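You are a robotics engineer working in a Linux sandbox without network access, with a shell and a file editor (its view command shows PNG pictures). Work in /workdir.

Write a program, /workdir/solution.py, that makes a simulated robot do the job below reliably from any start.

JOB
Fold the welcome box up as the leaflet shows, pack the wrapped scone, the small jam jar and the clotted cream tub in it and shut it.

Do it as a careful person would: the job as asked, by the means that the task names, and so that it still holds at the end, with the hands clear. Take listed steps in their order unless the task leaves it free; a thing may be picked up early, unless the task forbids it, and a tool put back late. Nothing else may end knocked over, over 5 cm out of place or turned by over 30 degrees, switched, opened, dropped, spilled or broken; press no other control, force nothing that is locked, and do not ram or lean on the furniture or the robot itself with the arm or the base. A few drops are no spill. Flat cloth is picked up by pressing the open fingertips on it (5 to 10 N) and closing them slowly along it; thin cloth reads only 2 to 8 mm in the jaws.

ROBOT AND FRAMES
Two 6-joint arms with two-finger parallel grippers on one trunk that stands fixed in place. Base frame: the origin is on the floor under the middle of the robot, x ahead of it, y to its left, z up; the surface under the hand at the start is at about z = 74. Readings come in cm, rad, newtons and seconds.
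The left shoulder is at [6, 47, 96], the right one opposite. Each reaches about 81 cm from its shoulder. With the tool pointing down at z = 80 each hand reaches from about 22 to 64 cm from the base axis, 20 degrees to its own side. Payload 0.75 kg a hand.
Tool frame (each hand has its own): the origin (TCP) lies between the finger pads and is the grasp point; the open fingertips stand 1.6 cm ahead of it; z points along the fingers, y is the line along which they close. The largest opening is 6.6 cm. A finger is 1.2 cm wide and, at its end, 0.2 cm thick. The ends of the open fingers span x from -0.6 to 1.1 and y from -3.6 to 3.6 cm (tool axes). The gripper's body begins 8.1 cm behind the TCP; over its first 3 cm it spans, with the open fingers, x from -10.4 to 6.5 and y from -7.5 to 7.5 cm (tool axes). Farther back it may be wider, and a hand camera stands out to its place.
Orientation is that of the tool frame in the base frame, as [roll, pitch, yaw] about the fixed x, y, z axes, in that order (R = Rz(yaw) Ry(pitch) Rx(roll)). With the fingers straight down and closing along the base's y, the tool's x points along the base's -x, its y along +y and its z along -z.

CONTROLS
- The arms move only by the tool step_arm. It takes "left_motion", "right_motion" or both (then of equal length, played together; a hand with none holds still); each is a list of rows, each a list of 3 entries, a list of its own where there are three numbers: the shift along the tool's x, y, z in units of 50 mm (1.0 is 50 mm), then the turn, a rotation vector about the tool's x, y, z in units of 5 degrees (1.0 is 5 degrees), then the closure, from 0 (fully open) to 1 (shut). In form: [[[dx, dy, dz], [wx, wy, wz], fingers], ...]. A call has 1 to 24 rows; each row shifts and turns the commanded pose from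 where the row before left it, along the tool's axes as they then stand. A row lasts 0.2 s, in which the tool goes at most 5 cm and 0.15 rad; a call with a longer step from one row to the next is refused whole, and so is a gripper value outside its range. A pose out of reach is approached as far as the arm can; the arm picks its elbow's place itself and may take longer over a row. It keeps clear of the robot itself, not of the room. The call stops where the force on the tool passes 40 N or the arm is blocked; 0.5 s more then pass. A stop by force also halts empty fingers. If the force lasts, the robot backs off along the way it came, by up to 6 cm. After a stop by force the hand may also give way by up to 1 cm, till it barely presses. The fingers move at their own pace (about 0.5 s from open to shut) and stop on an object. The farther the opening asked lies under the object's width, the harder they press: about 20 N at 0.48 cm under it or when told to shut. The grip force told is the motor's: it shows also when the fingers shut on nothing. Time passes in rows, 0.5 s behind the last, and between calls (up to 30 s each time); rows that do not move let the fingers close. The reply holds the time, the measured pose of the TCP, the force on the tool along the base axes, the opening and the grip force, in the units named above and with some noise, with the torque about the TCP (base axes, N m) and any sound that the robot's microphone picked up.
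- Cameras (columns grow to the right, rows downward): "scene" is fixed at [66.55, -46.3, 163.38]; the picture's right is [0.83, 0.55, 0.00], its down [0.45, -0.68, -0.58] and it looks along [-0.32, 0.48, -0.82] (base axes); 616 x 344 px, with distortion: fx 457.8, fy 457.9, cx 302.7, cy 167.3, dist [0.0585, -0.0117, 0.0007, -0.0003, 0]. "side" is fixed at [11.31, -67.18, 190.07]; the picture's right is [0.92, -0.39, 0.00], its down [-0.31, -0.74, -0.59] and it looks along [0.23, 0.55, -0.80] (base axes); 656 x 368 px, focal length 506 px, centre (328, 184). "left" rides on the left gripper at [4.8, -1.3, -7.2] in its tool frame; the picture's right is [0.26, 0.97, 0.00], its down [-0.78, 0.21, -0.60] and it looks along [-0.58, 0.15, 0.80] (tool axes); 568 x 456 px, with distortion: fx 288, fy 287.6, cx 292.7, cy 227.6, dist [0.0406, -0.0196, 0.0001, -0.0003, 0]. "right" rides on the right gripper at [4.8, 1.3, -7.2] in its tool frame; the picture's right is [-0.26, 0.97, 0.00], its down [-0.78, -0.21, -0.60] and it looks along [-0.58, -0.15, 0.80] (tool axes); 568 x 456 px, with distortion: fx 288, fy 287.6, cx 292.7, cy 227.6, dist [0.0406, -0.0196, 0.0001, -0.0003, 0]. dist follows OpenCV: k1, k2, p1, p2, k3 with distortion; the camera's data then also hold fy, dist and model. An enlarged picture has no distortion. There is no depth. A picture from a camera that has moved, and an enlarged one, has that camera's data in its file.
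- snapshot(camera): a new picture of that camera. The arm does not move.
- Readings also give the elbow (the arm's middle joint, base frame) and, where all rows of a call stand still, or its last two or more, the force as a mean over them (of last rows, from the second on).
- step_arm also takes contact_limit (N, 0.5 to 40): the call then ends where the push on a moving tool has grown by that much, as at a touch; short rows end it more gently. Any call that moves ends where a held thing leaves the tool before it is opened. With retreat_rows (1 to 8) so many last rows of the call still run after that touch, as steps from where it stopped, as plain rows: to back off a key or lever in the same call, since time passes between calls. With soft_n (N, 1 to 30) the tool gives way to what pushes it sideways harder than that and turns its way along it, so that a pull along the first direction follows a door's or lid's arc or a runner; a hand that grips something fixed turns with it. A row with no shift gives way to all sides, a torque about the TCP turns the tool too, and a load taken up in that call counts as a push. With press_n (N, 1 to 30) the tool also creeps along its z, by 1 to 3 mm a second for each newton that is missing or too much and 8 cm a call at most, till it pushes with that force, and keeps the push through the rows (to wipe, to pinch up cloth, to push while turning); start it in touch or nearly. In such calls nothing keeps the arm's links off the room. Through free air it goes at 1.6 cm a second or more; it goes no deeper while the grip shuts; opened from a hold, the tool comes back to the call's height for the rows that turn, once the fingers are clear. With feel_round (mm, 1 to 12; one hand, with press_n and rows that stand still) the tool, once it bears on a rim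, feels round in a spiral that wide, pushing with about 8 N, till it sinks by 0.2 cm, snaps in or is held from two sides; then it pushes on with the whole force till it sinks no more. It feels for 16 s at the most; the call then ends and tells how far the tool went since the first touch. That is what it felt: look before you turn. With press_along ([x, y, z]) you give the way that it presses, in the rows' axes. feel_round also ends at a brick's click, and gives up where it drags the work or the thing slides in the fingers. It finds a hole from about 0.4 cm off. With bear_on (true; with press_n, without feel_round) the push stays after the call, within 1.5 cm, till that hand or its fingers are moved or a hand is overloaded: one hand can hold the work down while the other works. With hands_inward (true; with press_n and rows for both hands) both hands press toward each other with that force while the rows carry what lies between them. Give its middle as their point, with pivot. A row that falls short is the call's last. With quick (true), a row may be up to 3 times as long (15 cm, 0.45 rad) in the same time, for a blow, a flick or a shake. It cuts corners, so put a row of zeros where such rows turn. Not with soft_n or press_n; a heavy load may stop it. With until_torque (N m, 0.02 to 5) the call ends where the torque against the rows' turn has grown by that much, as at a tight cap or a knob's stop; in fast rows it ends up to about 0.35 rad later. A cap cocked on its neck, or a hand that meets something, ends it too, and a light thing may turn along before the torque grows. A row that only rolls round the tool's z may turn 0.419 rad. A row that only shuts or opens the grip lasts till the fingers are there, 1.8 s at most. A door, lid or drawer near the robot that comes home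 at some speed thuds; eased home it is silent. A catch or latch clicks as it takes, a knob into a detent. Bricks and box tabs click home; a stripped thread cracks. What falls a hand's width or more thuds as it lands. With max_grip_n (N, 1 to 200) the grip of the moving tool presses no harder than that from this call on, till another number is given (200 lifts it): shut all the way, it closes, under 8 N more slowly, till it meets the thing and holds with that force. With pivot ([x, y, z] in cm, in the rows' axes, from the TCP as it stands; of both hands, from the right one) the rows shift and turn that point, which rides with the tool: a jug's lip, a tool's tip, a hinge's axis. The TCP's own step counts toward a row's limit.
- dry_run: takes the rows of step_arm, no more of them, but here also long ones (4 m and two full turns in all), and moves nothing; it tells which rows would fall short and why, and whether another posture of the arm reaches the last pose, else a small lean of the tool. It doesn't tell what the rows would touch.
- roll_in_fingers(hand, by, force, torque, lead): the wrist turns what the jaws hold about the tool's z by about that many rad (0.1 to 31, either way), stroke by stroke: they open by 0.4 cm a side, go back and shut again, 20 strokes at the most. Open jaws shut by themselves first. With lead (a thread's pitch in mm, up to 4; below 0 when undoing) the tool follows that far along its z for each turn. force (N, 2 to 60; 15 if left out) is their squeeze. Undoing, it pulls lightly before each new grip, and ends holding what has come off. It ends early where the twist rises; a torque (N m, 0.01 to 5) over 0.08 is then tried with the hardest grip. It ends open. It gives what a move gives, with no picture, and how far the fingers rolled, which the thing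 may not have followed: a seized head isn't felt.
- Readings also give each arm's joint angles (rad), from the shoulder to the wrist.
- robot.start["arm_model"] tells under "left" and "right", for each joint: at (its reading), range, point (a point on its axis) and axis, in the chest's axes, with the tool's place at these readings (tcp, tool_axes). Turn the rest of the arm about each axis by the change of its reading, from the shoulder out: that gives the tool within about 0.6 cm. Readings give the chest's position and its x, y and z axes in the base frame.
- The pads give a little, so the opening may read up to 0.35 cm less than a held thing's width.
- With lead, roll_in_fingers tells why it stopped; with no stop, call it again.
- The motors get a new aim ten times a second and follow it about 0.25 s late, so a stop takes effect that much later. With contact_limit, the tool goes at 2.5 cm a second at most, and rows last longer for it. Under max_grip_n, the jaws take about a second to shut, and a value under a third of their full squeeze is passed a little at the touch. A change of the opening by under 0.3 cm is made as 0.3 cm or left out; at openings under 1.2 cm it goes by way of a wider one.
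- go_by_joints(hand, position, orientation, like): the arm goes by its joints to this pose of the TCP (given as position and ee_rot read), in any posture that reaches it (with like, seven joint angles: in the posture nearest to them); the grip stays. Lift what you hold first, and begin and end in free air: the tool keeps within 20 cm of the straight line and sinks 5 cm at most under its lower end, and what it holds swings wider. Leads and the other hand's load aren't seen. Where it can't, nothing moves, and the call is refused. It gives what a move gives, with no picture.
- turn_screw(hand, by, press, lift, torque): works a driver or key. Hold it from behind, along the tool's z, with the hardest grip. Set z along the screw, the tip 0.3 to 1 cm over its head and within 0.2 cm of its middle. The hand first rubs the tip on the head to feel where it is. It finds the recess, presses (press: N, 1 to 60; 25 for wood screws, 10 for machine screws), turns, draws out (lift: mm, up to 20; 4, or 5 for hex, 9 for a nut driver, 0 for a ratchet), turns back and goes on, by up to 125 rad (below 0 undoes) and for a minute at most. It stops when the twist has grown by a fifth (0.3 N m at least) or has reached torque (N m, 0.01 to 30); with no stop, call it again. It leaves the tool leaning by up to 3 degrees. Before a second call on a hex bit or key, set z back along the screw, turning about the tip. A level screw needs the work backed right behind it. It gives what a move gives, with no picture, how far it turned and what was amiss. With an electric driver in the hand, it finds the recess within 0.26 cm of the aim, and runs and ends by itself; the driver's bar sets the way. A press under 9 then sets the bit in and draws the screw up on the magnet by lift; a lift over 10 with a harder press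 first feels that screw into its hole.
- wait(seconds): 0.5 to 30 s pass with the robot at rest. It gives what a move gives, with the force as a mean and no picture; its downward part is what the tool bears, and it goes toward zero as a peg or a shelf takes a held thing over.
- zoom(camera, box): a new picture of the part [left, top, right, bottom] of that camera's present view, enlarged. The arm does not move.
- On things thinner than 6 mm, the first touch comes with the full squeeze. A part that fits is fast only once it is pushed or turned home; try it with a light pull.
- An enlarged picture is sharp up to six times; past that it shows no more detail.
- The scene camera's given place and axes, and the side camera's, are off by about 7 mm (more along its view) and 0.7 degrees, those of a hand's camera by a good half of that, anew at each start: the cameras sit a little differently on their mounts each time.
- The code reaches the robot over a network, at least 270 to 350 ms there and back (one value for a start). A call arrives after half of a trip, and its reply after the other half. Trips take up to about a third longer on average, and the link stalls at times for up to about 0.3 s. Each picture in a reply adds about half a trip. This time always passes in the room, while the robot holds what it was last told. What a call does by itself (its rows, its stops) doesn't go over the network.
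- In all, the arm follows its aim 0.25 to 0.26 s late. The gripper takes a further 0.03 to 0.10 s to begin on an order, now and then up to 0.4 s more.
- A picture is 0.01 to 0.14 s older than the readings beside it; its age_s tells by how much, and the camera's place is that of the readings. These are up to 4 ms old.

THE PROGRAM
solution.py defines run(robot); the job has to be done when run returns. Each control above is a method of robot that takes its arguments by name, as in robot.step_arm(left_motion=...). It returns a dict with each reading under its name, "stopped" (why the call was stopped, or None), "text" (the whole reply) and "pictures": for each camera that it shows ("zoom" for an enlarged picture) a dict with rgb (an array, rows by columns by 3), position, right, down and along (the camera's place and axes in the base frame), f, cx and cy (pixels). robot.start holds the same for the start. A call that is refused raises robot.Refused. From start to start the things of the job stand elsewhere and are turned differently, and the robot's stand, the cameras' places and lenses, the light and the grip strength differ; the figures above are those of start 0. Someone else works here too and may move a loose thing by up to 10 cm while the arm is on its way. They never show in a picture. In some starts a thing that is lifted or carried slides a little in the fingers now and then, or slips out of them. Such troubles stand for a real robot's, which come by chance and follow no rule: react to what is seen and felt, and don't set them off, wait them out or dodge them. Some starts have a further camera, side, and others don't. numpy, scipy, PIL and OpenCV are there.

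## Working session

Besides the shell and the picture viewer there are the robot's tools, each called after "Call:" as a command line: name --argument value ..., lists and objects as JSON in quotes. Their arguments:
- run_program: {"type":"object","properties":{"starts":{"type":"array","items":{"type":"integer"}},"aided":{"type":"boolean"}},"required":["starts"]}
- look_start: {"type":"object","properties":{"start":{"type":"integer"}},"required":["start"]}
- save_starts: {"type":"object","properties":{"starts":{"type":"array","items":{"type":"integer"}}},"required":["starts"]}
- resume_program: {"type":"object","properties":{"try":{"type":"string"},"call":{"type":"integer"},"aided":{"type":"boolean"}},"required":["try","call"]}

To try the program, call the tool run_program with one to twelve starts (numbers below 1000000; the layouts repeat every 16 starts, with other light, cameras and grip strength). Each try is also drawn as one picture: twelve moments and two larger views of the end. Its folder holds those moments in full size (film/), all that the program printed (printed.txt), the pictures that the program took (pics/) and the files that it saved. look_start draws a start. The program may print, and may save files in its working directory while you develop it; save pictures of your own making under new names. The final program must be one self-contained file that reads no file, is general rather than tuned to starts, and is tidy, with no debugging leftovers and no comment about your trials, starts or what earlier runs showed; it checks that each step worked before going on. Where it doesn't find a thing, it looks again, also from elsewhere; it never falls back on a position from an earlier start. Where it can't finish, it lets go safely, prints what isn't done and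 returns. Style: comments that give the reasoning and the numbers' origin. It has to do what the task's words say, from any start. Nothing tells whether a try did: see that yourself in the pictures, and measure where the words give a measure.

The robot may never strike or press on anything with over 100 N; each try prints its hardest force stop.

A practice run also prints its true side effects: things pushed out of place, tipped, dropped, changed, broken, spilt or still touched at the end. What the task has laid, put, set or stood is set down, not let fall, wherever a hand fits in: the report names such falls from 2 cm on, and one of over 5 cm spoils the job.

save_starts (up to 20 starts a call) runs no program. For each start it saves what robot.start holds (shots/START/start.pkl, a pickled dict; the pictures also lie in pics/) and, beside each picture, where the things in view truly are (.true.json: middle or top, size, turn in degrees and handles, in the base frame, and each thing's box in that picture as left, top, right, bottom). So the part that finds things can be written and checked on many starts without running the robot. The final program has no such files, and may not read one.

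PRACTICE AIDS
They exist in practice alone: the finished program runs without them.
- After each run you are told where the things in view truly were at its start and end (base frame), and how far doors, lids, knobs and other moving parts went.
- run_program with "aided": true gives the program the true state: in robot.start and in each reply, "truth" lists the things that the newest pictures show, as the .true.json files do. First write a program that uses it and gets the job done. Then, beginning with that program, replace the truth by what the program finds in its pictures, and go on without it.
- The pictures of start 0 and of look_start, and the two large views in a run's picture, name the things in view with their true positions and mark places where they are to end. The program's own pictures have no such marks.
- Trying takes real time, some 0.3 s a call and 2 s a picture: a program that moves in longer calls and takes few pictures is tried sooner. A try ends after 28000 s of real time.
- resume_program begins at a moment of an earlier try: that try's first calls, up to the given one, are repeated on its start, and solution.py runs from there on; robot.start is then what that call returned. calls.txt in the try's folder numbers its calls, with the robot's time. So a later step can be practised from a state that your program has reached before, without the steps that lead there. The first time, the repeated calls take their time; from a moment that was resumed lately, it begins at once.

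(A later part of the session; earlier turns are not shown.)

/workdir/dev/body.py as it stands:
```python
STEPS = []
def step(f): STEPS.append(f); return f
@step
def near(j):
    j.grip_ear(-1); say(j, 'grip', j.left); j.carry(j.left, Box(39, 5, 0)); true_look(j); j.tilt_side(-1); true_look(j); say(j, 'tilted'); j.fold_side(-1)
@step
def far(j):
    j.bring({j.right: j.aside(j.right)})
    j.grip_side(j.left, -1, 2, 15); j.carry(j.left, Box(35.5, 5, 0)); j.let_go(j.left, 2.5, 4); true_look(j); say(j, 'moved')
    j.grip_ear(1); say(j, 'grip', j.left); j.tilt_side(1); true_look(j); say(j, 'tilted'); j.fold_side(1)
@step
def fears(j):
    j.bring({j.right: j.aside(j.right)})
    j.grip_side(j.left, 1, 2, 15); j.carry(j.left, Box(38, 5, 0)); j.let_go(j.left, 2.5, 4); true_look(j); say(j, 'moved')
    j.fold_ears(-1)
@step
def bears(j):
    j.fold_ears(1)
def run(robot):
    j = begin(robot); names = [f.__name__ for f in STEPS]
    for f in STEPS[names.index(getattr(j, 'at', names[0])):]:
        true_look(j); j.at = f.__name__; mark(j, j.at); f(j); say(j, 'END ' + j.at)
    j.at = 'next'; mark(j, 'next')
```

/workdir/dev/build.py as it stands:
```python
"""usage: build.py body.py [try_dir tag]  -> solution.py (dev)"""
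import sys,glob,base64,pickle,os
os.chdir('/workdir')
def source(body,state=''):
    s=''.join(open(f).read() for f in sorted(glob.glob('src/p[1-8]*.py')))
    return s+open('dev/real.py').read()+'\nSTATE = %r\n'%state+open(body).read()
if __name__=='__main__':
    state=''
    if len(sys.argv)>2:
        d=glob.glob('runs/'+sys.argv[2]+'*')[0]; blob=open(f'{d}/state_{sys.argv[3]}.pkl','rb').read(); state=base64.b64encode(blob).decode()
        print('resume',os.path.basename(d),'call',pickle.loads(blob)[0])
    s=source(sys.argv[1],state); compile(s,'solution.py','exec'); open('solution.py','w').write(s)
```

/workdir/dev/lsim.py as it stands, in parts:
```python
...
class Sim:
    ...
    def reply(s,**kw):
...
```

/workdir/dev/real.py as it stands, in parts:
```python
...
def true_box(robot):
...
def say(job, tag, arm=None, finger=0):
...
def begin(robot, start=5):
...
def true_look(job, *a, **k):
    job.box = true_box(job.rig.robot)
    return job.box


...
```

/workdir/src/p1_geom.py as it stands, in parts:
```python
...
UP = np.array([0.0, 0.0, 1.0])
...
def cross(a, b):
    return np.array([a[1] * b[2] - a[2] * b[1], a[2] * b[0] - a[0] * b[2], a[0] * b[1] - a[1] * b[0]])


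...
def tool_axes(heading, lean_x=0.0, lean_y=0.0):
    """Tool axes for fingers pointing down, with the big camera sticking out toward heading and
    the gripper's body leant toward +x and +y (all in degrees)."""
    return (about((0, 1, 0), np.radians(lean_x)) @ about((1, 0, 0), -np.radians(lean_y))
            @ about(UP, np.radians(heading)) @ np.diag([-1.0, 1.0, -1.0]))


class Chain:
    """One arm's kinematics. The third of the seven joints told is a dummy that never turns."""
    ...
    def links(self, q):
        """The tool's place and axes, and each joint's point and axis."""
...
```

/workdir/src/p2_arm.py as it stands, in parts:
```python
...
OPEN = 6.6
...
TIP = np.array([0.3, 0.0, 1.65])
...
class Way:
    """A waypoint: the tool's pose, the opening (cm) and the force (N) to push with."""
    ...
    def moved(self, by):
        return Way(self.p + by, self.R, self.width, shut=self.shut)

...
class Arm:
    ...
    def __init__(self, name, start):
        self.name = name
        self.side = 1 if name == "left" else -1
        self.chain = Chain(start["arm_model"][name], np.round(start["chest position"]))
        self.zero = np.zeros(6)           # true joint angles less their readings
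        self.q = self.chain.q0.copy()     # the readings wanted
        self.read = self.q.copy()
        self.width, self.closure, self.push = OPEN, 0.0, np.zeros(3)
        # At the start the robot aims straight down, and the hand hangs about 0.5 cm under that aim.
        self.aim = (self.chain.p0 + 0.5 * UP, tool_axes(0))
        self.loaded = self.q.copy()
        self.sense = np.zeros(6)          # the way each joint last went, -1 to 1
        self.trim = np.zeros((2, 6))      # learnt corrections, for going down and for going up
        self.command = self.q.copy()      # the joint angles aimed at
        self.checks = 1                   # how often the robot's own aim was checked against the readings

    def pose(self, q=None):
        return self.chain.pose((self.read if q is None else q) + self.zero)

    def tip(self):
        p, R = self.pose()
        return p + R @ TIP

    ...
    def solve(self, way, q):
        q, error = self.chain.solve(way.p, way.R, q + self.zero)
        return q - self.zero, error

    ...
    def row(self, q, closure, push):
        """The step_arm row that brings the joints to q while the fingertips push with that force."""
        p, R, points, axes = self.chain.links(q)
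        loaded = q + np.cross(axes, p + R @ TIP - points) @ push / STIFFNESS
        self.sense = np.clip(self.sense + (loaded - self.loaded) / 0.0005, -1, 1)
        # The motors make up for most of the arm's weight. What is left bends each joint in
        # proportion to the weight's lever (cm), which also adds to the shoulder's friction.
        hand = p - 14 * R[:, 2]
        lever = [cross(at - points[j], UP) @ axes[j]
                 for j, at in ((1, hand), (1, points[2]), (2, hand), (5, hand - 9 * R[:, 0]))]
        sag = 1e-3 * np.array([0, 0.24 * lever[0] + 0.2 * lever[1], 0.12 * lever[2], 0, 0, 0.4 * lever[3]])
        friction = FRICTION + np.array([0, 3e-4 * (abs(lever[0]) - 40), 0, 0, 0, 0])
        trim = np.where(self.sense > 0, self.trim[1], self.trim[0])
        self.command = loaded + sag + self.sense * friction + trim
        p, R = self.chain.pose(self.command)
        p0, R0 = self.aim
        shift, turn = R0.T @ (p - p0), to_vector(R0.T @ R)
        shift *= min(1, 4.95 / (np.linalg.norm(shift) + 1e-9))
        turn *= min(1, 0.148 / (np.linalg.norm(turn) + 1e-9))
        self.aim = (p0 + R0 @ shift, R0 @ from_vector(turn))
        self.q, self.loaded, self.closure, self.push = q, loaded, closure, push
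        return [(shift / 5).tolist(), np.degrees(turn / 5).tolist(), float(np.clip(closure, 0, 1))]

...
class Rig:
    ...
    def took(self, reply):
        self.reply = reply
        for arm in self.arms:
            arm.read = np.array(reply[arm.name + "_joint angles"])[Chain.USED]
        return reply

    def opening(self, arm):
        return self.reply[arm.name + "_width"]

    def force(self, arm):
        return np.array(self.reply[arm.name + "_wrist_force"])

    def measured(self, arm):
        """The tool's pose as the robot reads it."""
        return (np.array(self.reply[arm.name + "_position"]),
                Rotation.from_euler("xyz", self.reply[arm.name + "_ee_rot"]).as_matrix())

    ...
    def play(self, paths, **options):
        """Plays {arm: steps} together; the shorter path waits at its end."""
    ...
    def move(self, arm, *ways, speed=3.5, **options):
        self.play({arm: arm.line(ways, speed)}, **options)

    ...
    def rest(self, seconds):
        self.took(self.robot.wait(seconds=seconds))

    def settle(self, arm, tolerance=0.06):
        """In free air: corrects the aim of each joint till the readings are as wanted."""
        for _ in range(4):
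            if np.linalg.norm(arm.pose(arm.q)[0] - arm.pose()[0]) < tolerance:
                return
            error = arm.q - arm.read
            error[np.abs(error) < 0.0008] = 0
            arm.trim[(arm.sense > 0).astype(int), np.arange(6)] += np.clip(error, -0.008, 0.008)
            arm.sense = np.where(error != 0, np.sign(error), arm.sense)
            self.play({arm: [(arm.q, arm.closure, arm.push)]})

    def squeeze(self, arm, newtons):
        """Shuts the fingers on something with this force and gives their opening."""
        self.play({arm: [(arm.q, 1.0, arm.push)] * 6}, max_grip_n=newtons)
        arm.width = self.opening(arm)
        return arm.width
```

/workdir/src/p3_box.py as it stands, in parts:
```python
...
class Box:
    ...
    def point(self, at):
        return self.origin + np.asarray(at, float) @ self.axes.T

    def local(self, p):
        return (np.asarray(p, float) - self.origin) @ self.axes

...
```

```bash
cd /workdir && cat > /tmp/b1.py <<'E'
def run(robot):
    j = begin(robot); s=1; L=j.left
    def at(): 
        p,R=L.pose(); return np.round(true_box(j.rig.robot).local(p+R@(TIP+[0,-j.rig.opening(L)/2,0]))[[0,2]],2).tolist()+[j.rig.opening(L)]
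    for k,(du,tilt,push,grip) in enumerate(((0,1.5,3,15),(-0.3,1.5,3,15),(0.2,1.5,3,15),(0,1.5,5,20),(0,0.5,3,15),(0,2.5,3,15),(0,1.5,3,7))):
        true_look(j)
        way = j.box.way((s * (8.45+du), 9.6, 0.1), tool_axes(-90 * s,-s*tilt), 6.0, -1); out=[]
        j.rig.move(L, way.moved(UP * 0.8), max_grip_n=grip)
        j.rig.settle(L); out.append(at())
        j.rig.move(L, way, speed=0.3); out.append(at())
        j.rig.move(L, Way(way.p, way.R, way.width, -push * UP), speed=0.4); out.append(at())
        for w in (5.6,5.2,4.8):
            ww=Way(way.p, way.R, w, -push * UP); j.rig.move(L, ww,ww,ww); out.append(at())
        j.rig.squeeze(L,grip); out.append(at())
        print(du,tilt,push,grip,*out)
        j.rig.move(L, way.moved(UP * 2)); 
    say(j,'end')
E
python3 dev/build.py /tmp/b1.py 034 pre
```

```text
resume 034_start5 call 35
```

Call:
resume_program --try "034_start5" --call 35 --aided true

```text
start 5: the program ran to its end; ended at 203 s after 76 calls; force stops 0; side effects: none; picture: runs/035_start5/film.png
truly, at the start (base frame, cm): welcome box middle [44.8, 3.0, 74.1], turned -6.0 degrees; wrapped scone middle [61.6, -16.2, 75.5], turned 135.0 degrees; welcome box inside top [44.8, 3.2, 74.3], turned -6.0 degrees; small jam jar middle [44.7, -21.6, 75.6], turned 63.0 degrees; clotted cream tub middle [38.3, -30.2, 75.3], turned -17.0 degrees; welcome box left side middle [33.6, 4.3, 74.1], turned to -0.0 degrees (shut 90.0, open 0.0); welcome box left back ear middle [34.8, 15.0, 74.1], turned to 0.0 degrees (shut 90.0, open 0.0); welcome box back wall middle [46.0, 13.8, 74.1], turned to -0.0 degrees (shut 90.0, open 0.0); welcome box left front ear middle [32.4, -6.4, 74.1], turned to -0.0 degrees (shut 90.0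, open 0.0); welcome box front wall middle [43.6, -7.7, 74.1], turned to -0.0 degrees (shut 90.0, open 0.0); welcome box inner wall middle [43.0, -13.6, 74.1], turned to -0.0 degrees (shut 90.0, open 0.0); welcome box left lid wing middle [37.0, 25.5, 74.1], turned to 0.0 degrees (shut 90.0, open 0.0); welcome box wall top middle [43.3, -10.7, 74.1], turned to -0.0 degrees (shut 90.0, open 0.0); welcome box lid middle [47.2, 24.0, 74.1], turned to 0.0 degrees (shut 90.0, open 0.0); welcome box right side middle [56.1, 1.8, 74.1], turned to -0.0 degrees (shut 90.0, open 0.0); welcome box right back ear middle [57.2, 12.5, 74.1], turned to 0.0 degrees (shut 90.0, open 0.0)
truly, at the end (base frame, cm): welcome box middle [43.4, 5.3, 74.2], turned 3.0 degrees; wrapped scone middle [61.6, -16.2, 75.5], turned 135.0 degrees; welcome box inside top [43.4, 5.5, 74.3], turned 3.0 degrees; small jam jar middle [44.7, -21.6, 75.6], turned 63.0 degrees; clotted cream tub middle [38.3, -30.2, 75.3], turned -17.0 degrees; welcome box right back ear middle [54.2, 16.6, 74.2], turned to 0.0 degrees (shut 90.0, open 0.0); welcome box right side middle [54.8, 5.8, 74.2], turned to 0.0 degrees (shut 90.0, open 0.0); welcome box back wall middle [43.0, 16.1, 74.1], turned to 0.0 degrees (shut 90.0, open 0.0); welcome box right lid wing middle [52.7, 27.2, 74.2], turned to 0.3 degrees (shut 90.0, open 0.0); welcome box lid middle [42.5, 26.4, 74.1], turned to -0.0 degrees (shut 90.0, open 0.0); leaflet middle [71.2, 20.2, 87.3], turned -92.0 degrees; welcome box left back ear middle [33.7, 15.6, 76.7], turned to -5.7 degrees (shut 90.0, open 0.0); welcome box right front ear middle [55.2, -4.9, 74.2], turned to 0.2 degrees (shut 90.0, open 0.0); welcome box left side middle [34.4, 4.9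, 76.8], turned to 82.3 degrees (shut 90.0, open 0.0); welcome box front wall middle [43.9, -5.5, 74.2], turned to -0.0 degrees (shut 90.0, open 0.0); welcome box left lid wing middle [32.2, 26.3, 74.2], turned to 0.0 degrees (shut 90.0, open 0.0)
truly, parts that move: welcome box left side turns from 90 (shut) to 0 (open) degrees: -0 at the start, -0 to 88.6 on the way, 82.3 at the end; welcome box left back ear turns from 90 (shut) to 0 (open) degrees: 0 at the start, -5.7 to 0 on the way, -5.7 at the end; welcome box back wall turns from 90 (shut) to 0 (open) degrees: -0 at the start, -0 to -0 on the way, 0 at the end; welcome box left front ear turns from 90 (shut) to 0 (open) degrees: -0 at the start, -5.8 to -0 on the way, -5.8 at the end; welcome box front wall turns from 90 (shut) to 0 (open) degrees: -0 at the start, -0 to 0.3 on the way, -0 at the end; welcome box inner wall turns from 90 (shut) to 0 (open) degrees: -0 at the start, -0 to -0 on the way, 0 at the end; welcome box left lid wing turns from 90 (shut) to 0 (open) degrees: 0 at the start, 0 to 0 on the way, 0 at the end; welcome box wall top turns from 90 (shut) to 0 (open) degrees: -0 at the start, -0 to -0 on the way, 0 at the end
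0 1.5 3 15 [8.39, 0.7, 6.02] [8.51, 0.32, 6.02] [8.6, 0.23, 6.01] [8.49, 0.25, 5.62] [8.53, 0.21, 5.23] [8.56, 0.21, 4.85] [9.07, 0.13, 0.0]
-0.3 1.5 3 15 [8.2, 0.92, 6.05] [7.93, 0.18, 6.04] [7.95, 0.18, 6.05] [7.94, 0.18, 5.57] [7.89, 0.19, 5.2] [7.91, 0.2, 4.85] [8.24, 0.14, 0.0]
0.2 1.5 3 15 [8.75, 1.02, 5.95] [8.51, 0.17, 5.98] [8.6, 0.21, 5.98] [8.65, 0.22, 5.65] [8.56, 0.13, 5.22] [8.43, 0.13, 4.9] [8.67, 0.1, 0.0]
0 1.5 5 20 [8.48, 0.9, 5.95] [8.73, 0.26, 5.95] [8.68, 0.13, 5.92] [8.77, 0.14, 5.6] [8.73, 0.1, 5.22] [8.72, 0.11, 4.86] [9.18, 0.11, 0.0]
0 0.5 3 15 [8.42, 0.9, 5.98] [8.48, 0.21, 5.98] [8.43, 0.17, 6.01] [8.4, 0.13, 5.64] [8.44, 0.13, 5.28] [8.55, 0.13, 4.85] [8.73, 0.07, 0.0]
0 2.5 3 15 [8.46, 0.86, 5.99] [8.64, 0.18, 6.0] [8.66, 0.13, 5.99] [8.68, 0.15, 5.62] [8.63, 0.05, 5.23] [8.7, 0.06, 4.85] [8.98, 0.07, 0.0]
0 1.5 3 7 [8.48, 1.1, 6.02] [8.66, 0.35, 6.02] [8.59, 0.16, 5.98] [8.61, 0.09, 5.66] [8.62, 0.1, 5.1] [8.7, 0.11, 4.85] [9.01, 0.08, 0.0]
end  box(43.4 5.3 2.8 t0) ns=82 nfe~-6 nbe=-6
```

```bash
cd /workdir && sed -i 's/tool_axes(-90 \* s,-s\*tilt)/tool_axes(-90 * s,s*tilt)/; s/(0,0.5,3,15),(0,2.5,3,15)/(0,0.7,3,15),(0,2.5,3,15)/' /tmp/b1.py && python3 dev/build.py /tmp/b1.py 034 pre
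```

```text
resume 034_start5 call 35
```

Call:
resume_program --try "034_start5" --call 35 --aided true

```text
start 5: the program ran to its end; ended at 242 s after 84 calls; force stops 0; side effects: none; picture: runs/036_start5/film.png
truly, at the start (base frame, cm): welcome box middle [44.8, 3.0, 74.1], turned -6.0 degrees; wrapped scone middle [61.6, -16.2, 75.5], turned 135.0 degrees; welcome box inside top [44.8, 3.2, 74.3], turned -6.0 degrees; small jam jar middle [44.7, -21.6, 75.6], turned 63.0 degrees; clotted cream tub middle [38.3, -30.2, 75.3], turned -17.0 degrees; welcome box left side middle [33.6, 4.3, 74.1], turned to -0.0 degrees (shut 90.0, open 0.0); welcome box left back ear middle [34.8, 15.0, 74.1], turned to 0.0 degrees (shut 90.0, open 0.0); welcome box back wall middle [46.0, 13.8, 74.1], turned to -0.0 degrees (shut 90.0, open 0.0); welcome box left front ear middle [32.4, -6.4, 74.1], turned to -0.0 degrees (shut 90.0, open 0.0); welcome box front wall middle [43.6, -7.7, 74.1], turned to -0.0 degrees (shut 90.0, open 0.0); welcome box inner wall middle [43.0, -13.6, 74.1], turned to -0.0 degrees (shut 90.0, open 0.0); welcome box left lid wing middle [37.0, 25.5, 74.1], turned to 0.0 degrees (shut 90.0, open 0.0); welcome box wall top middle [43.3, -10.7, 74.1], turned to -0.0 degrees (shut 90.0, open 0.0); welcome box lid middle [47.2, 24.0, 74.1], turned to 0.0 degrees (shut 90.0, open 0.0); welcome box right side middle [56.1, 1.8, 74.1], turned to -0.0 degrees (shut 90.0, open 0.0); welcome box right back ear middle [57.2, 12.5, 74.1], turned to 0.0 degrees (shut 90.0, open 0.0)
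truly, at the end (base frame, cm): welcome box middle [33.3, 5.1, 74.2], turned 2.0 degrees; wrapped scone middle [61.6, -16.2, 75.5], turned 135.0 degrees; welcome box inside top [33.2, 5.3, 74.3], turned 2.0 degrees; small jam jar middle [44.7, -21.6, 75.6], turned 63.0 degrees; clotted cream tub middle [38.3, -30.2, 75.3], turned -17.0 degrees; welcome box right back ear middle [44.2, 16.2, 74.2], turned to 0.4 degrees (shut 90.0, open 0.0); welcome box right side middle [44.6, 5.5, 74.2], turned to 0.5 degrees (shut 90.0, open 0.0); welcome box back wall middle [32.9, 16.0, 74.1], turned to 0.0 degrees (shut 90.0, open 0.0); welcome box right lid wing middle [42.8, 26.9, 74.2], turned to 0.3 degrees (shut 90.0, open 0.0); welcome box lid middle [32.6, 26.3, 74.1], turned to -0.0 degrees (shut 90.0, open 0.0); welcome box right front ear middle [44.9, -5.3, 74.2], turned to 0.6 degrees (shut 90.0, open 0.0); welcome box left back ear middle [23.6, 15.6, 76.7], turned to -5.7 degrees (shut 90.0, open 0.0); welcome box left side middle [24.3, 4.9, 76.8], turned to 82.4 degrees (shut 90.0, open 0.0); welcome box inner wall middle [33.8, -11.6, 74.2], turned to 0.0 degrees (shut 90.0, open 0.0); welcome box front wall middle [33.6, -5.7, 74.2], turned to -0.0 degrees (shut 90.0, open 0.0); welcome box lid flap middle [32.3, 36.1, 74.2], turned to 0.0 degrees (shut 90.0, open 0.0)
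truly, parts that move: welcome box left side turns from 90 (shut) to 0 (open) degrees: -0 at the start, -0 to 83.4 on the way, 82.4 at the end; welcome box left back ear turns from 90 (shut) to 0 (open) degrees: 0 at the start, -5.7 to 0 on the way, -5.7 at the end; welcome box back wall turns from 90 (shut) to 0 (open) degrees: -0 at the start, -0.3 to -0 on the way, 0 at the end; welcome box left front ear turns from 90 (shut) to 0 (open) degrees: -0 at the start, -0 to -0 on the way, -0 at the end; welcome box front wall turns from 90 (shut) to 0 (open) degrees: -0 at the start, -0 to 0.3 on the way, -0 at the end; welcome box inner wall turns from 90 (shut) to 0 (open) degrees: -0 at the start, -0 to -0 on the way, 0 at the end; welcome box left lid wing turns from 90 (shut) to 0 (open) degrees: 0 at the start, 0 to 0 on the way, 0 at the end; welcome box wall top turns from 90 (shut) to 0 (open) degrees: -0 at the start, -0 to -0 on the way, -0 at the end
0 1.5 3 15 [8.43, 0.85, 6.02] [8.14, 0.18, 6.07] [8.11, 0.18, 6.07] [8.1, 0.18, 5.66] [8.1, 0.22, 5.62] [8.64, 0.18, 5.1] [9.14, -0.07, 4.66]
-0.3 1.5 3 15 [8.14, 0.7, 5.96] [8.08, 0.18, 5.98] [8.12, 0.19, 6.02] [8.15, 0.19, 5.65] [8.44, 0.23, 5.38] [8.81, 0.17, 5.0] [13.58, 0.15, 0.0]
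0.2 1.5 3 15 [8.81, 1.14, 6.01] [8.9, 0.51, 6.01] [8.79, 0.17, 6.0] [8.84, 0.17, 5.64] [8.79, 0.18, 5.26] [8.84, 0.17, 4.97] [13.63, 0.17, 0.0]
0 1.5 5 20 [8.52, 0.7, 5.98] [8.39, 0.15, 6.0] [8.49, 0.14, 6.05] [8.58, 0.12, 5.63] [8.56, 0.12, 5.3] [8.49, 0.15, 5.23] [9.11, -0.03, 4.66]
0 0.7 3 15 [8.2, 0.71, 5.95] [8.15, 0.21, 6.0] [8.17, 0.2, 6.01] [8.14, 0.11, 5.68] [8.11, 0.13, 5.56] [8.34, 0.21, 5.38] [9.08, 0.17, 4.62]
0 2.5 3 15 [8.56, 0.98, 6.02] [8.37, 0.2, 6.04] [8.39, 0.16, 6.04] [8.3, 0.22, 5.69] [8.39, 0.19, 5.39] [8.43, 0.23, 5.32] [8.44, 0.23, 5.3]
0 1.5 3 7 [8.53, 0.95, 5.98] [8.32, 0.15, 5.98] [8.33, 0.15, 5.99] [8.37, 0.17, 5.74] [8.37, 0.18, 5.39] [8.41, 0.17, 5.38] [8.37, 0.17, 5.36]
end  box(33.3 5.1 1.9 t0) ns=82 nfe~-6 nbe=-6
```

```bash
cd /workdir && python3 - <<'E'
s=open('src/p2_arm.py').read()
a=s.index('    def settle(self, arm'); b=s.index('    def squeeze(')
s=s[:a]+'''    def approach(self, arm, way, direction, gap):
        """Comes up to a waypoint along a direction and halts gap cm short of it, to about 0.03 cm.
        Friction makes a joint's lag flip with its sense, but it repeats while the sense stays: so
        each joint comes from the side on which it will go on, and its lag is measured on the way."""
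        end, last, first = (arm.solve(way.moved(-direction * by), arm.q)[0] for by in (0, gap, gap + 0.8))
        sense, closure = np.where(end >= last, 1, -1), 1 - way.width / OPEN
        arm.width = way.width
        for stage in ([first - 0.012 * sense, first - 0.008 * sense], [(first + last) / 2 - 0.003 * sense], [last]):
            self.play({arm: [(q, closure, np.zeros(3)) for q in stage for _ in range(2)]})
            arm.trim += np.clip(arm.q - arm.read, -0.02, 0.02)

'''+s[b:]
s=s.replace("self.trim = np.zeros((2, 6))      # learnt corrections, for going down and for going up","self.trim = np.zeros(6)           # a measured correction of the aim")
s=s.replace("        trim = np.where(self.sense > 0, self.trim[1], self.trim[0])\n","").replace("self.sense * friction + trim","self.sense * friction + self.trim")
s=s.replace('''            arm.read = np.array(reply[arm.name + "_joint angles"])[Chain.USED]
''','''            # The angles are told to 0.001 rad, 0.05 cm at the hand; the hand's place is told more finely.
            q = np.array(reply[arm.name + "_joint angles"])[Chain.USED]
            p, _, points, axes = arm.chain.links(q)
            J = np.cross(axes, p - points).T
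            arm.read = q + J.T @ np.linalg.solve(J @ J.T + 400 * np.eye(3), self.measured(arm)[0] - p)
''')
open('src/p2_arm.py','w').write(s)
E
cat > /tmp/b1.py <<'E'
def run(robot):
    j = begin(robot); s=1; L=j.left; L.trim=np.zeros(6); j.right.trim=np.zeros(6)
    def at(): 
        p,R=L.pose(); return np.round(j.box.local(p+R@(TIP+[0,-5.3/2,0])),2).tolist()
    for k,du in enumerate((0,0.05,0.1,0.15,0.2,0.25,0.3,0.35)):
        if k==0: true_look(j)
        way = j.box.way((s * (8.81+du), 9.6, 0.0), tool_axes(-90 * s), 5.3, -1); out=[]
        j.rig.move(L, way.moved(UP * 1.5))
        j.rig.approach(L,way,-UP,0.5); out.append(at())
        j.rig.move(L, way, speed=0.3); out.append(at())
        j.rig.move(L, way.moved(-0.4*UP), speed=0.4); out.append(at())
        q=np.array(j.rig.reply['left_joint angles'])[Chain.USED]
        print('%.2f'%(8.81+du),*out,np.round(L.chain.pose(q)[0]-j.rig.measured(L)[0],2),j.rig.force(L)[2],j.rig.opening(L),np.round(j.box.local(true_box(j.rig.robot).point((11,9.6,0)))[0],2))
        j.rig.move(L, way.moved(UP * 1.5)); 
E
python3 dev/build.py /tmp/b1.py 034 pre
```

```text
resume 034_start5 call 35
```

Call:
resume_program --try "034_start5" --call 35 --aided true

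```text
start 5: the program ran to its end; ended at 156 s after 56 calls; force stops 0; side effects: none; picture: runs/037_start5/film.png
truly, at the start (base frame, cm): welcome box middle [44.8, 3.0, 74.1], turned -6.0 degrees; wrapped scone middle [61.6, -16.2, 75.5], turned 135.0 degrees; welcome box inside top [44.8, 3.2, 74.3], turned -6.0 degrees; small jam jar middle [44.7, -21.6, 75.6], turned 63.0 degrees; clotted cream tub middle [38.3, -30.2, 75.3], turned -17.0 degrees; welcome box left side middle [33.6, 4.3, 74.1], turned to -0.0 degrees (shut 90.0, open 0.0); welcome box left back ear middle [34.8, 15.0, 74.1], turned to 0.0 degrees (shut 90.0, open 0.0); welcome box back wall middle [46.0, 13.8, 74.1], turned to -0.0 degrees (shut 90.0, open 0.0); welcome box left front ear middle [32.4, -6.4, 74.1], turned to -0.0 degrees (shut 90.0, open 0.0); welcome box front wall middle [43.6, -7.7, 74.1], turned to -0.0 degrees (shut 90.0, open 0.0); welcome box inner wall middle [43.0, -13.6, 74.1], turned to -0.0 degrees (shut 90.0, open 0.0); welcome box left lid wing middle [37.0, 25.5, 74.1], turned to 0.0 degrees (shut 90.0, open 0.0); welcome box wall top middle [43.3, -10.7, 74.1], turned to -0.0 degrees (shut 90.0, open 0.0); welcome box lid middle [47.2, 24.0, 74.1], turned to 0.0 degrees (shut 90.0, open 0.0); welcome box right side middle [56.1, 1.8, 74.1], turned to -0.0 degrees (shut 90.0, open 0.0); welcome box right back ear middle [57.2, 12.5, 74.1], turned to 0.0 degrees (shut 90.0, open 0.0)
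truly, at the end (base frame, cm): welcome box middle [35.4, 5.5, 74.2], turned 1.0 degrees; wrapped scone middle [61.6, -16.2, 75.5], turned 135.0 degrees; welcome box inside top [35.4, 5.6, 74.3], turned 1.0 degrees; small jam jar middle [44.7, -21.6, 75.6], turned 63.0 degrees; clotted cream tub middle [38.3, -30.2, 75.3], turned -17.0 degrees; welcome box right back ear middle [46.6, 16.4, 74.2], turned to -0.0 degrees (shut 90.0, open 0.0); welcome box right side middle [46.8, 5.6, 74.2], turned to 0.0 degrees (shut 90.0, open 0.0); welcome box back wall middle [35.3, 16.3, 74.1], turned to -0.0 degrees (shut 90.0, open 0.0); welcome box right lid wing middle [45.4, 27.1, 74.2], turned to 0.3 degrees (shut 90.0, open 0.0); welcome box lid middle [35.2, 26.6, 74.1], turned to 0.0 degrees (shut 90.0, open 0.0); welcome box right front ear middle [46.9, -5.1, 74.2], turned to 0.3 degrees (shut 90.0, open 0.0); welcome box left back ear middle [26.0, 16.1, 76.7], turned to -5.7 degrees (shut 90.0, open 0.0); welcome box left side middle [26.5, 5.3, 76.8], turned to 83.2 degrees (shut 90.0, open 0.0); welcome box inner wall middle [35.7, -11.3, 74.2], turned to -0.0 degrees (shut 90.0, open 0.0); welcome box front wall middle [35.6, -5.4, 74.2], turned to 0.3 degrees (shut 90.0, open 0.0); leaflet middle [71.2, 20.2, 87.3], turned -92.0 degrees
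truly, parts that move: welcome box left side turns from 90 (shut) to 0 (open) degrees: -0 at the start, -0 to 83.4 on the way, 83.2 at the end; welcome box left back ear turns from 90 (shut) to 0 (open) degrees: 0 at the start, -5.7 to 0 on the way, -5.7 at the end; welcome box back wall turns from 90 (shut) to 0 (open) degrees: -0 at the start, -0 to -0 on the way, -0 at the end; welcome box left front ear turns from 90 (shut) to 0 (open) degrees: -0 at the start, -0 to -0 on the way, -0 at the end; welcome box front wall turns from 90 (shut) to 0 (open) degrees: -0 at the start, -0 to 0.3 on the way, 0.3 at the end; welcome box inner wall turns from 90 (shut) to 0 (open) degrees: -0 at the start, -0 to -0 on the way, -0 at the end; welcome box left lid wing turns from 90 (shut) to 0 (open) degrees: 0 at the start, 0 to 0 on the way, 0 at the end; welcome box wall top turns from 90 (shut) to 0 (open) degrees: -0 at the start, -0 to -0 on the way, -0 at the end
8.81 [8.79, 9.69, 0.44] [8.94, 9.64, 0.18] [9.06, 9.58, 0.16] [-0.04  0.01 -0.02] 12.2 5.39 11.3
8.86 [8.84, 9.62, 0.46] [9.15, 9.48, 0.27] [9.16, 9.49, -0.08] [0.01 0.03 0.01] 3.6 5.32 11.3
8.91 [9.07, 9.54, 0.44] [9.2, 9.41, 0.3] [9.21, 9.4, 0.19] [-0.01 -0.01 -0.01] 8.0 5.35 11.1
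8.96 [9.0, 9.52, 0.52] [9.13, 9.51, 0.18] [9.19, 9.48, 0.15] [0.01 0.01 0.  ] 9.4 5.38 11.1
9.01 [9.14, 9.51, 0.6] [9.26, 9.5, 0.2] [9.3, 9.49, 0.17] [ 0.04 -0.01 -0.03] 12.2 5.38 11.1
9.06 [9.1, 9.52, 0.65] [9.13, 9.52, 0.18] [9.15, 9.51, 0.15] [-0.03  0.04 -0.06] 11.0 5.36 10.97
9.11 [9.26, 9.55, 0.59] [9.12, 9.62, 0.18] [9.15, 9.6, 0.17] [ 0.    0.03 -0.02] 11.2 5.38 10.99
9.16 [9.19, 9.53, 0.6] [9.34, 9.62, 0.19] [9.41, 9.59, 0.18] [ 0.06 -0.02 -0.01] 10.3 5.38 10.99
```

```bash
cd /workdir && cat > /tmp/b1.py <<'E'
def run(robot):
    j = begin(robot); s=1; L=j.left; L.trim=np.zeros(6); j.right.trim=np.zeros(6); true_look(j)
    way = j.box.way((8.81, 9.6, 0.0), tool_axes(-90 * s), 5.3, -1)
    j.rig.move(L, way.moved(UP * 8)); j.rig.move(L, way.moved(UP * 6)); q0=L.read.copy(); c0=L.command.copy()
    def show(t): print(t,np.round(1000*(L.command-c0),1).tolist(),np.round(1000*(L.read-q0),1).tolist(),np.round(j.box.local(L.tip())[::2],2).tolist())
    j.rig.rest(3); show('w')
    for h in np.arange(5.85,4.4,-0.15): j.rig.move(L, way.moved(UP * h)); show('%.2f'%h)
    j.rig.rest(3); show('w')
    for h in (4,3.5,3,2.5): j.rig.move(L, way.moved(UP * h),speed=0.1); show('%.2f'%h)
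    for h in (2,1.5,1): j.rig.move(L, way.moved(UP * h)); show('%.2f'%h)
E
python3 dev/build.py /tmp/b1.py 034 pre
```

```text
resume 034_start5 call 35
```

Call:
resume_program --try "034_start5" --call 35 --aided true

```text
start 5: the program ran to its end; ended at 116 s after 21 calls; force stops 0; side effects: none; picture: runs/038_start5/film.png
truly, at the start (base frame, cm): welcome box middle [44.8, 3.0, 74.1], turned -6.0 degrees; wrapped scone middle [61.6, -16.2, 75.5], turned 135.0 degrees; welcome box inside top [44.8, 3.2, 74.3], turned -6.0 degrees; small jam jar middle [44.7, -21.6, 75.6], turned 63.0 degrees; clotted cream tub middle [38.3, -30.2, 75.3], turned -17.0 degrees; welcome box left side middle [33.6, 4.3, 74.1], turned to -0.0 degrees (shut 90.0, open 0.0); welcome box left back ear middle [34.8, 15.0, 74.1], turned to 0.0 degrees (shut 90.0, open 0.0); welcome box back wall middle [46.0, 13.8, 74.1], turned to -0.0 degrees (shut 90.0, open 0.0); welcome box left front ear middle [32.4, -6.4, 74.1], turned to -0.0 degrees (shut 90.0, open 0.0); welcome box front wall middle [43.6, -7.7, 74.1], turned to -0.0 degrees (shut 90.0, open 0.0); welcome box inner wall middle [43.0, -13.6, 74.1], turned to -0.0 degrees (shut 90.0, open 0.0); welcome box left lid wing middle [37.0, 25.5, 74.1], turned to 0.0 degrees (shut 90.0, open 0.0); welcome box wall top middle [43.3, -10.7, 74.1], turned to -0.0 degrees (shut 90.0, open 0.0); welcome box lid middle [47.2, 24.0, 74.1], turned to 0.0 degrees (shut 90.0, open 0.0); welcome box right side middle [56.1, 1.8, 74.1], turned to -0.0 degrees (shut 90.0, open 0.0); welcome box right back ear middle [57.2, 12.5, 74.1], turned to 0.0 degrees (shut 90.0, open 0.0)
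truly, at the end (base frame, cm): welcome box middle [35.4, 5.4, 74.2], turned 1.0 degrees; wrapped scone middle [61.6, -16.2, 75.5], turned 135.0 degrees; welcome box inside top [35.4, 5.6, 74.3], turned 1.0 degrees; small jam jar middle [44.7, -21.6, 75.6], turned 63.0 degrees; clotted cream tub middle [38.3, -30.2, 75.3], turned -17.0 degrees; welcome box right back ear middle [46.6, 16.3, 74.2], turned to 0.0 degrees (shut 90.0, open 0.0); welcome box right side middle [46.7, 5.5, 74.2], turned to 1.2 degrees (shut 90.0, open 0.0); welcome box back wall middle [35.3, 16.3, 74.2], turned to 0.0 degrees (shut 90.0, open 0.0); welcome box right lid wing middle [45.5, 27.0, 74.2], turned to 0.3 degrees (shut 90.0, open 0.0); welcome box lid middle [35.2, 26.6, 74.2], turned to -0.0 degrees (shut 90.0, open 0.0); welcome box right front ear middle [46.8, -5.2, 74.2], turned to 0.3 degrees (shut 90.0, open 0.0); welcome box left back ear middle [26.1, 16.1, 76.7], turned to -5.7 degrees (shut 90.0, open 0.0); welcome box left side middle [26.5, 5.4, 76.8], turned to 83.4 degrees (shut 90.0, open 0.0); welcome box front wall middle [35.5, -5.4, 74.2], turned to 0.3 degrees (shut 90.0, open 0.0); welcome box inner wall middle [35.6, -11.3, 74.2], turned to -0.0 degrees (shut 90.0, open 0.0); welcome box lid flap middle [35.1, 36.4, 74.2], turned to 0.0 degrees (shut 90.0, open 0.0)
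truly, parts that move: welcome box left side turns from 90 (shut) to 0 (open) degrees: -0 at the start, -0 to 83.4 on the way, 83.4 at the end; welcome box left back ear turns from 90 (shut) to 0 (open) degrees: 0 at the start, -5.7 to 0 on the way, -5.7 at the end; welcome box back wall turns from 90 (shut) to 0 (open) degrees: -0 at the start, -0 to -0 on the way, 0 at the end; welcome box left front ear turns from 90 (shut) to 0 (open) degrees: -0 at the start, -0 to -0 on the way, -0 at the end; welcome box front wall turns from 90 (shut) to 0 (open) degrees: -0 at the start, -0 to 0.3 on the way, 0.3 at the end; welcome box inner wall turns from 90 (shut) to 0 (open) degrees: -0 at the start, -0 to -0 on the way, -0 at the end; welcome box left lid wing turns from 90 (shut) to 0 (open) degrees: 0 at the start, 0 to 0 on the way, 0 at the end; welcome box wall top turns from 90 (shut) to 0 (open) degrees: -0 at the start, -0 to -0 on the way, -0 at the end
w [0.0, 0.0, 0.0, 0.0, 0.0, 0.0] [-0.1, 4.2, -0.0, -0.0, 0.3, -0.0] [11.46, 5.85]
5.85 [-0.0, 2.4, 1.0, -0.0, -3.4, 0.0] [0.2, 5.0, 1.7, 0.1, -2.2, 0.0] [11.43, 5.76]
5.70 [-0.0, 4.7, 1.9, -0.0, -6.7, 0.0] [-0.6, 6.3, 1.3, -0.2, -7.3, -2.0] [11.54, 5.71]
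5.55 [-0.0, 7.1, 2.9, -0.0, -10.0, 0.0] [-0.1, 7.2, 5.7, -0.1, -12.5, -2.0] [11.48, 5.54]
5.40 [-0.0, 9.6, 3.8, -0.0, -13.3, 0.1] [-0.2, 7.1, 11.4, -0.1, -17.7, -2.0] [11.42, 5.39]
5.25 [-0.0, 12.0, 4.6, -0.0, -16.7, 0.1] [-0.4, 8.6, 12.4, -0.1, -17.5, -2.0] [11.38, 5.29]
5.10 [-0.0, 14.4, 5.5, -0.0, -19.9, 0.1] [-0.5, 11.6, 12.1, -0.2, -22.7, -2.0] [11.43, 5.14]
4.95 [-0.0, 16.9, 6.3, -0.0, -23.2, 0.1] [-0.5, 15.2, 14.5, -0.2, -24.7, -2.0] [11.36, 4.89]
4.80 [-0.0, 19.4, 7.1, -0.0, -26.5, 0.1] [-0.5, 18.9, 14.0, -0.2, -25.9, -2.0] [11.34, 4.71]
4.65 [-0.0, 21.9, 7.9, -0.0, -29.7, 0.1] [-0.8, 20.3, 13.8, -0.3, -32.9, -2.0] [11.45, 4.64]
4.50 [-0.0, 24.4, 8.6, -0.1, -33.0, 0.1] [-0.8, 22.9, 15.1, -0.3, -37.3, -2.0] [11.45, 4.47]
w [-0.0, 24.4, 8.6, -0.1, -33.0, 0.1] [-0.6, 23.8, 18.1, -0.2, -38.8, -2.0] [11.38, 4.35]
4.00 [-0.0, 32.8, 10.8, -0.1, -43.7, 0.2] [-0.6, 31.9, 18.7, -0.2, -45.8, -4.0] [11.36, 3.91]
3.50 [-0.0, 41.5, 12.7, -0.1, -54.3, 0.2] [-0.8, 37.6, 18.9, -0.3, -53.9, -4.0] [11.42, 3.61]
3.00 [-0.0, 50.3, 14.4, -0.1, -64.7, 0.3] [-0.5, 47.8, 22.4, -0.2, -65.0, -4.0] [11.35, 2.99]
2.50 [-0.0, 59.2, 15.7, -0.1, -75.0, 0.3] [-0.8, 56.1, 23.2, -0.3, -74.9, -4.0] [11.38, 2.54]
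2.00 [-0.0, 68.3, 16.6, -0.1, -85.1, 0.3] [-0.4, 63.2, 24.1, -0.1, -84.4, -4.0] [11.39, 2.15]
1.50 [-0.0, 77.6, 17.3, -0.2, -95.0, 0.4] [-0.2, 72.8, 24.4, -0.1, -96.4, -4.0] [11.42, 1.64]
1.00 [-0.0, 87.0, 17.7, -0.2, -104.9, 0.4] [-0.5, 85.0, 25.2, 3.8, -104.9, -4.0] [11.3, 0.99]
```

```bash
cd /workdir
python3 - <<'E'
s=open('src/p2_arm.py').read()
a=s.index('    def approach(self, arm'); b=s.index('    def squeeze(')
s=s[:a]+'''    def settle(self, arm, tolerance=0.15):
        """In free air: corrects the aim by what the readings show."""
        if np.linalg.norm(arm.pose(arm.q)[0] - arm.pose()[0]) > tolerance:
            arm.trim += np.clip(arm.q - arm.read, -0.02, 0.02)
            self.play({arm: [(arm.q, arm.closure, arm.push)]})

'''+s[b:]
open('src/p2_arm.py','w').write(s)
E
cat > /tmp/b1.py <<'E'
def run(robot):
    j = begin(robot); s=1; L=j.left; L.trim=np.zeros(6); j.right.trim=np.zeros(6)
    def tip(f): 
        p,R=L.pose(); return j.box.local(p+R@(TIP+[0,f*j.rig.opening(L)/2,0]))
    def sh(f): return np.round(tip(f)[::2],2).tolist()
    for k,(W,du,dt) in enumerate(((4.8,0,0),(4.8,0.2,0),(4.7,0,0),(4.9,0,0),(4.6,0,0),(5.0,0,0),(4.8,-0.2,1),(4.8,0,-1))):
        true_look(j); out=[]
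        def at(u,z,tilt,push=(0,0,0)): return j.box.way((s*(u+du),9.6,z),tool_axes(-90*s,s*(tilt+dt)),W,1,push)
        j.rig.move(L, at(14.3,1,5)); j.rig.move(L, at(14.3,0,5), at(14.3,0,5,-4*UP),speed=0.4); z0=tip(1)[2]; out.append(sh(1))
        j.rig.move(L, at(14.3,z0+0.2,5), at(13.4,z0+0.12,5),speed=0.3); out.append(sh(1)); u=s*tip(1)[0]-du
        j.rig.move(L, at(u-0.3,z0,5), at(u-0.3,z0,5,-3*UP), at(u-0.3,z0,0,-6*UP),speed=0.2); out+=[sh(1),sh(-1),j.rig.opening(L)]
        j.rig.squeeze(L,12); out+=[sh(-1),j.rig.opening(L)]
        print(W,du,dt,*out)
        w=L.way(); j.rig.move(L, Way(w.p,w.R,5.0), Way(w.p+UP*2,w.R,5.0), Way(w.p+UP*2,w.R,6)); 
    say(j,'end')
E
python3 dev/build.py /tmp/b1.py 034 pre
```

```text
resume 034_start5 call 35
```

Call:
resume_program --try "034_start5" --call 35 --aided true

```text
start 5: the program ran to its end; ended at 180 s after 48 calls; force stops 0; side effects: none; picture: runs/039_start5/film.png
truly, at the start (base frame, cm): welcome box middle [44.8, 3.0, 74.1], turned -6.0 degrees; wrapped scone middle [61.6, -16.2, 75.5], turned 135.0 degrees; welcome box inside top [44.8, 3.2, 74.3], turned -6.0 degrees; small jam jar middle [44.7, -21.6, 75.6], turned 63.0 degrees; clotted cream tub middle [38.3, -30.2, 75.3], turned -17.0 degrees; welcome box left side middle [33.6, 4.3, 74.1], turned to -0.0 degrees (shut 90.0, open 0.0); welcome box left back ear middle [34.8, 15.0, 74.1], turned to 0.0 degrees (shut 90.0, open 0.0); welcome box back wall middle [46.0, 13.8, 74.1], turned to -0.0 degrees (shut 90.0, open 0.0); welcome box left front ear middle [32.4, -6.4, 74.1], turned to -0.0 degrees (shut 90.0, open 0.0); welcome box front wall middle [43.6, -7.7, 74.1], turned to -0.0 degrees (shut 90.0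, open 0.0); welcome box inner wall middle [43.0, -13.6, 74.1], turned to -0.0 degrees (shut 90.0, open 0.0); welcome box left lid wing middle [37.0, 25.5, 74.1], turned to 0.0 degrees (shut 90.0, open 0.0); welcome box wall top middle [43.3, -10.7, 74.1], turned to -0.0 degrees (shut 90.0, open 0.0); welcome box lid middle [47.2, 24.0, 74.1], turned to 0.0 degrees (shut 90.0, open 0.0); welcome box right side middle [56.1, 1.8, 74.1], turned to -0.0 degrees (shut 90.0, open 0.0); welcome box right back ear middle [57.2, 12.5, 74.1], turned to 0.0 degrees (shut 90.0, open 0.0)
truly, at the end (base frame, cm): welcome box middle [32.1, 4.4, 74.2], turned 3.0 degrees; wrapped scone middle [61.6, -16.2, 75.5], turned 135.0 degrees; welcome box inside top [32.1, 4.5, 74.3], turned 3.0 degrees; small jam jar middle [44.7, -21.6, 75.6], turned 63.0 degrees; clotted cream tub middle [38.3, -30.2, 75.3], turned -17.0 degrees; welcome box right back ear middle [42.8, 15.7, 74.2], turned to 0.1 degrees (shut 90.0, open 0.0); welcome box right side middle [43.4, 5.0, 74.2], turned to 0.0 degrees (shut 90.0, open 0.0); welcome box back wall middle [31.5, 15.2, 74.1], turned to 0.0 degrees (shut 90.0, open 0.0); welcome box right lid wing middle [41.1, 26.4, 74.2], turned to 0.3 degrees (shut 90.0, open 0.0); welcome box lid middle [30.9, 25.5, 74.1], turned to 0.0 degrees (shut 90.0, open 0.0); welcome box right front ear middle [43.9, -5.8, 74.2], turned to 0.2 degrees (shut 90.0, open 0.0); welcome box left back ear middle [22.2, 14.6, 76.7], turned to -5.7 degrees (shut 90.0, open 0.0); welcome box left side middle [23.1, 3.9, 76.8], turned to 82.6 degrees (shut 90.0, open 0.0); welcome box inner wall middle [33.0, -12.4, 74.2], turned to 0.0 degrees (shut 90.0, open 0.0); welcome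 box front wall middle [32.7, -6.4, 74.2], turned to -0.0 degrees (shut 90.0, open 0.0); welcome box lid flap middle [30.4, 35.3, 74.2], turned to 0.0 degrees (shut 90.0, open 0.0)
truly, parts that move: welcome box left side turns from 90 (shut) to 0 (open) degrees: -0 at the start, -0 to 83.4 on the way, 82.6 at the end; welcome box left back ear turns from 90 (shut) to 0 (open) degrees: 0 at the start, -5.7 to 0 on the way, -5.7 at the end; welcome box back wall turns from 90 (shut) to 0 (open) degrees: -0 at the start, -0 to -0 on the way, 0 at the end; welcome box left front ear turns from 90 (shut) to 0 (open) degrees: -0 at the start, -0 to -0 on the way, -0 at the end; welcome box front wall turns from 90 (shut) to 0 (open) degrees: -0 at the start, -0 to 0.3 on the way, -0 at the end; welcome box inner wall turns from 90 (shut) to 0 (open) degrees: -0 at the start, -0 to -0 on the way, 0 at the end; welcome box left lid wing turns from 90 (shut) to 0 (open) degrees: 0 at the start, 0 to 0 on the way, 0 at the end; welcome box wall top turns from 90 (shut) to 0 (open) degrees: -0 at the start, -0 to -0 on the way, 0 at the end
4.8 0 0 [14.22, -0.17] [13.41, -0.11] [13.22, -0.13] [8.41, -0.12] 4.81 [8.44, -0.09] 4.67
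4.8 0.2 0 [14.54, -0.13] [13.59, -0.08] [13.3, -0.14] [8.55, -0.12] 4.75 [8.55, -0.1] 4.67
4.7 0 0 [14.34, -0.14] [13.41, -0.06] [13.23, 0.19] [8.53, 0.18] 4.7 [10.47, 0.22] 0.0
4.9 0 0 [14.17, -0.17] [13.39, -0.08] [13.07, -0.06] [8.22, -0.06] 4.85 [8.24, -0.1] 4.67
4.6 0 0 [14.44, -0.15] [13.35, -0.01] [13.06, 0.2] [8.58, 0.21] 4.48 [10.55, 0.19] 0.0
5.0 0 0 [14.32, -0.13] [13.39, -0.03] [13.1, 0.19] [8.12, 0.21] 4.98 [10.27, 0.23] 0.0
4.8 -0.2 1 [14.12, -0.1] [13.17, 0.04] [12.86, -0.12] [8.08, -0.04] 4.78 [8.1, -0.03] 4.68
4.8 0 -1 [14.27, -0.12] [13.43, 0.09] [13.16, 0.02] [8.38, -0.06] 4.78 [8.37, -0.06] 4.67
end  box(32.1 4.4 3.0 t0) ns=83 nfe~-6 nbe=-6
```

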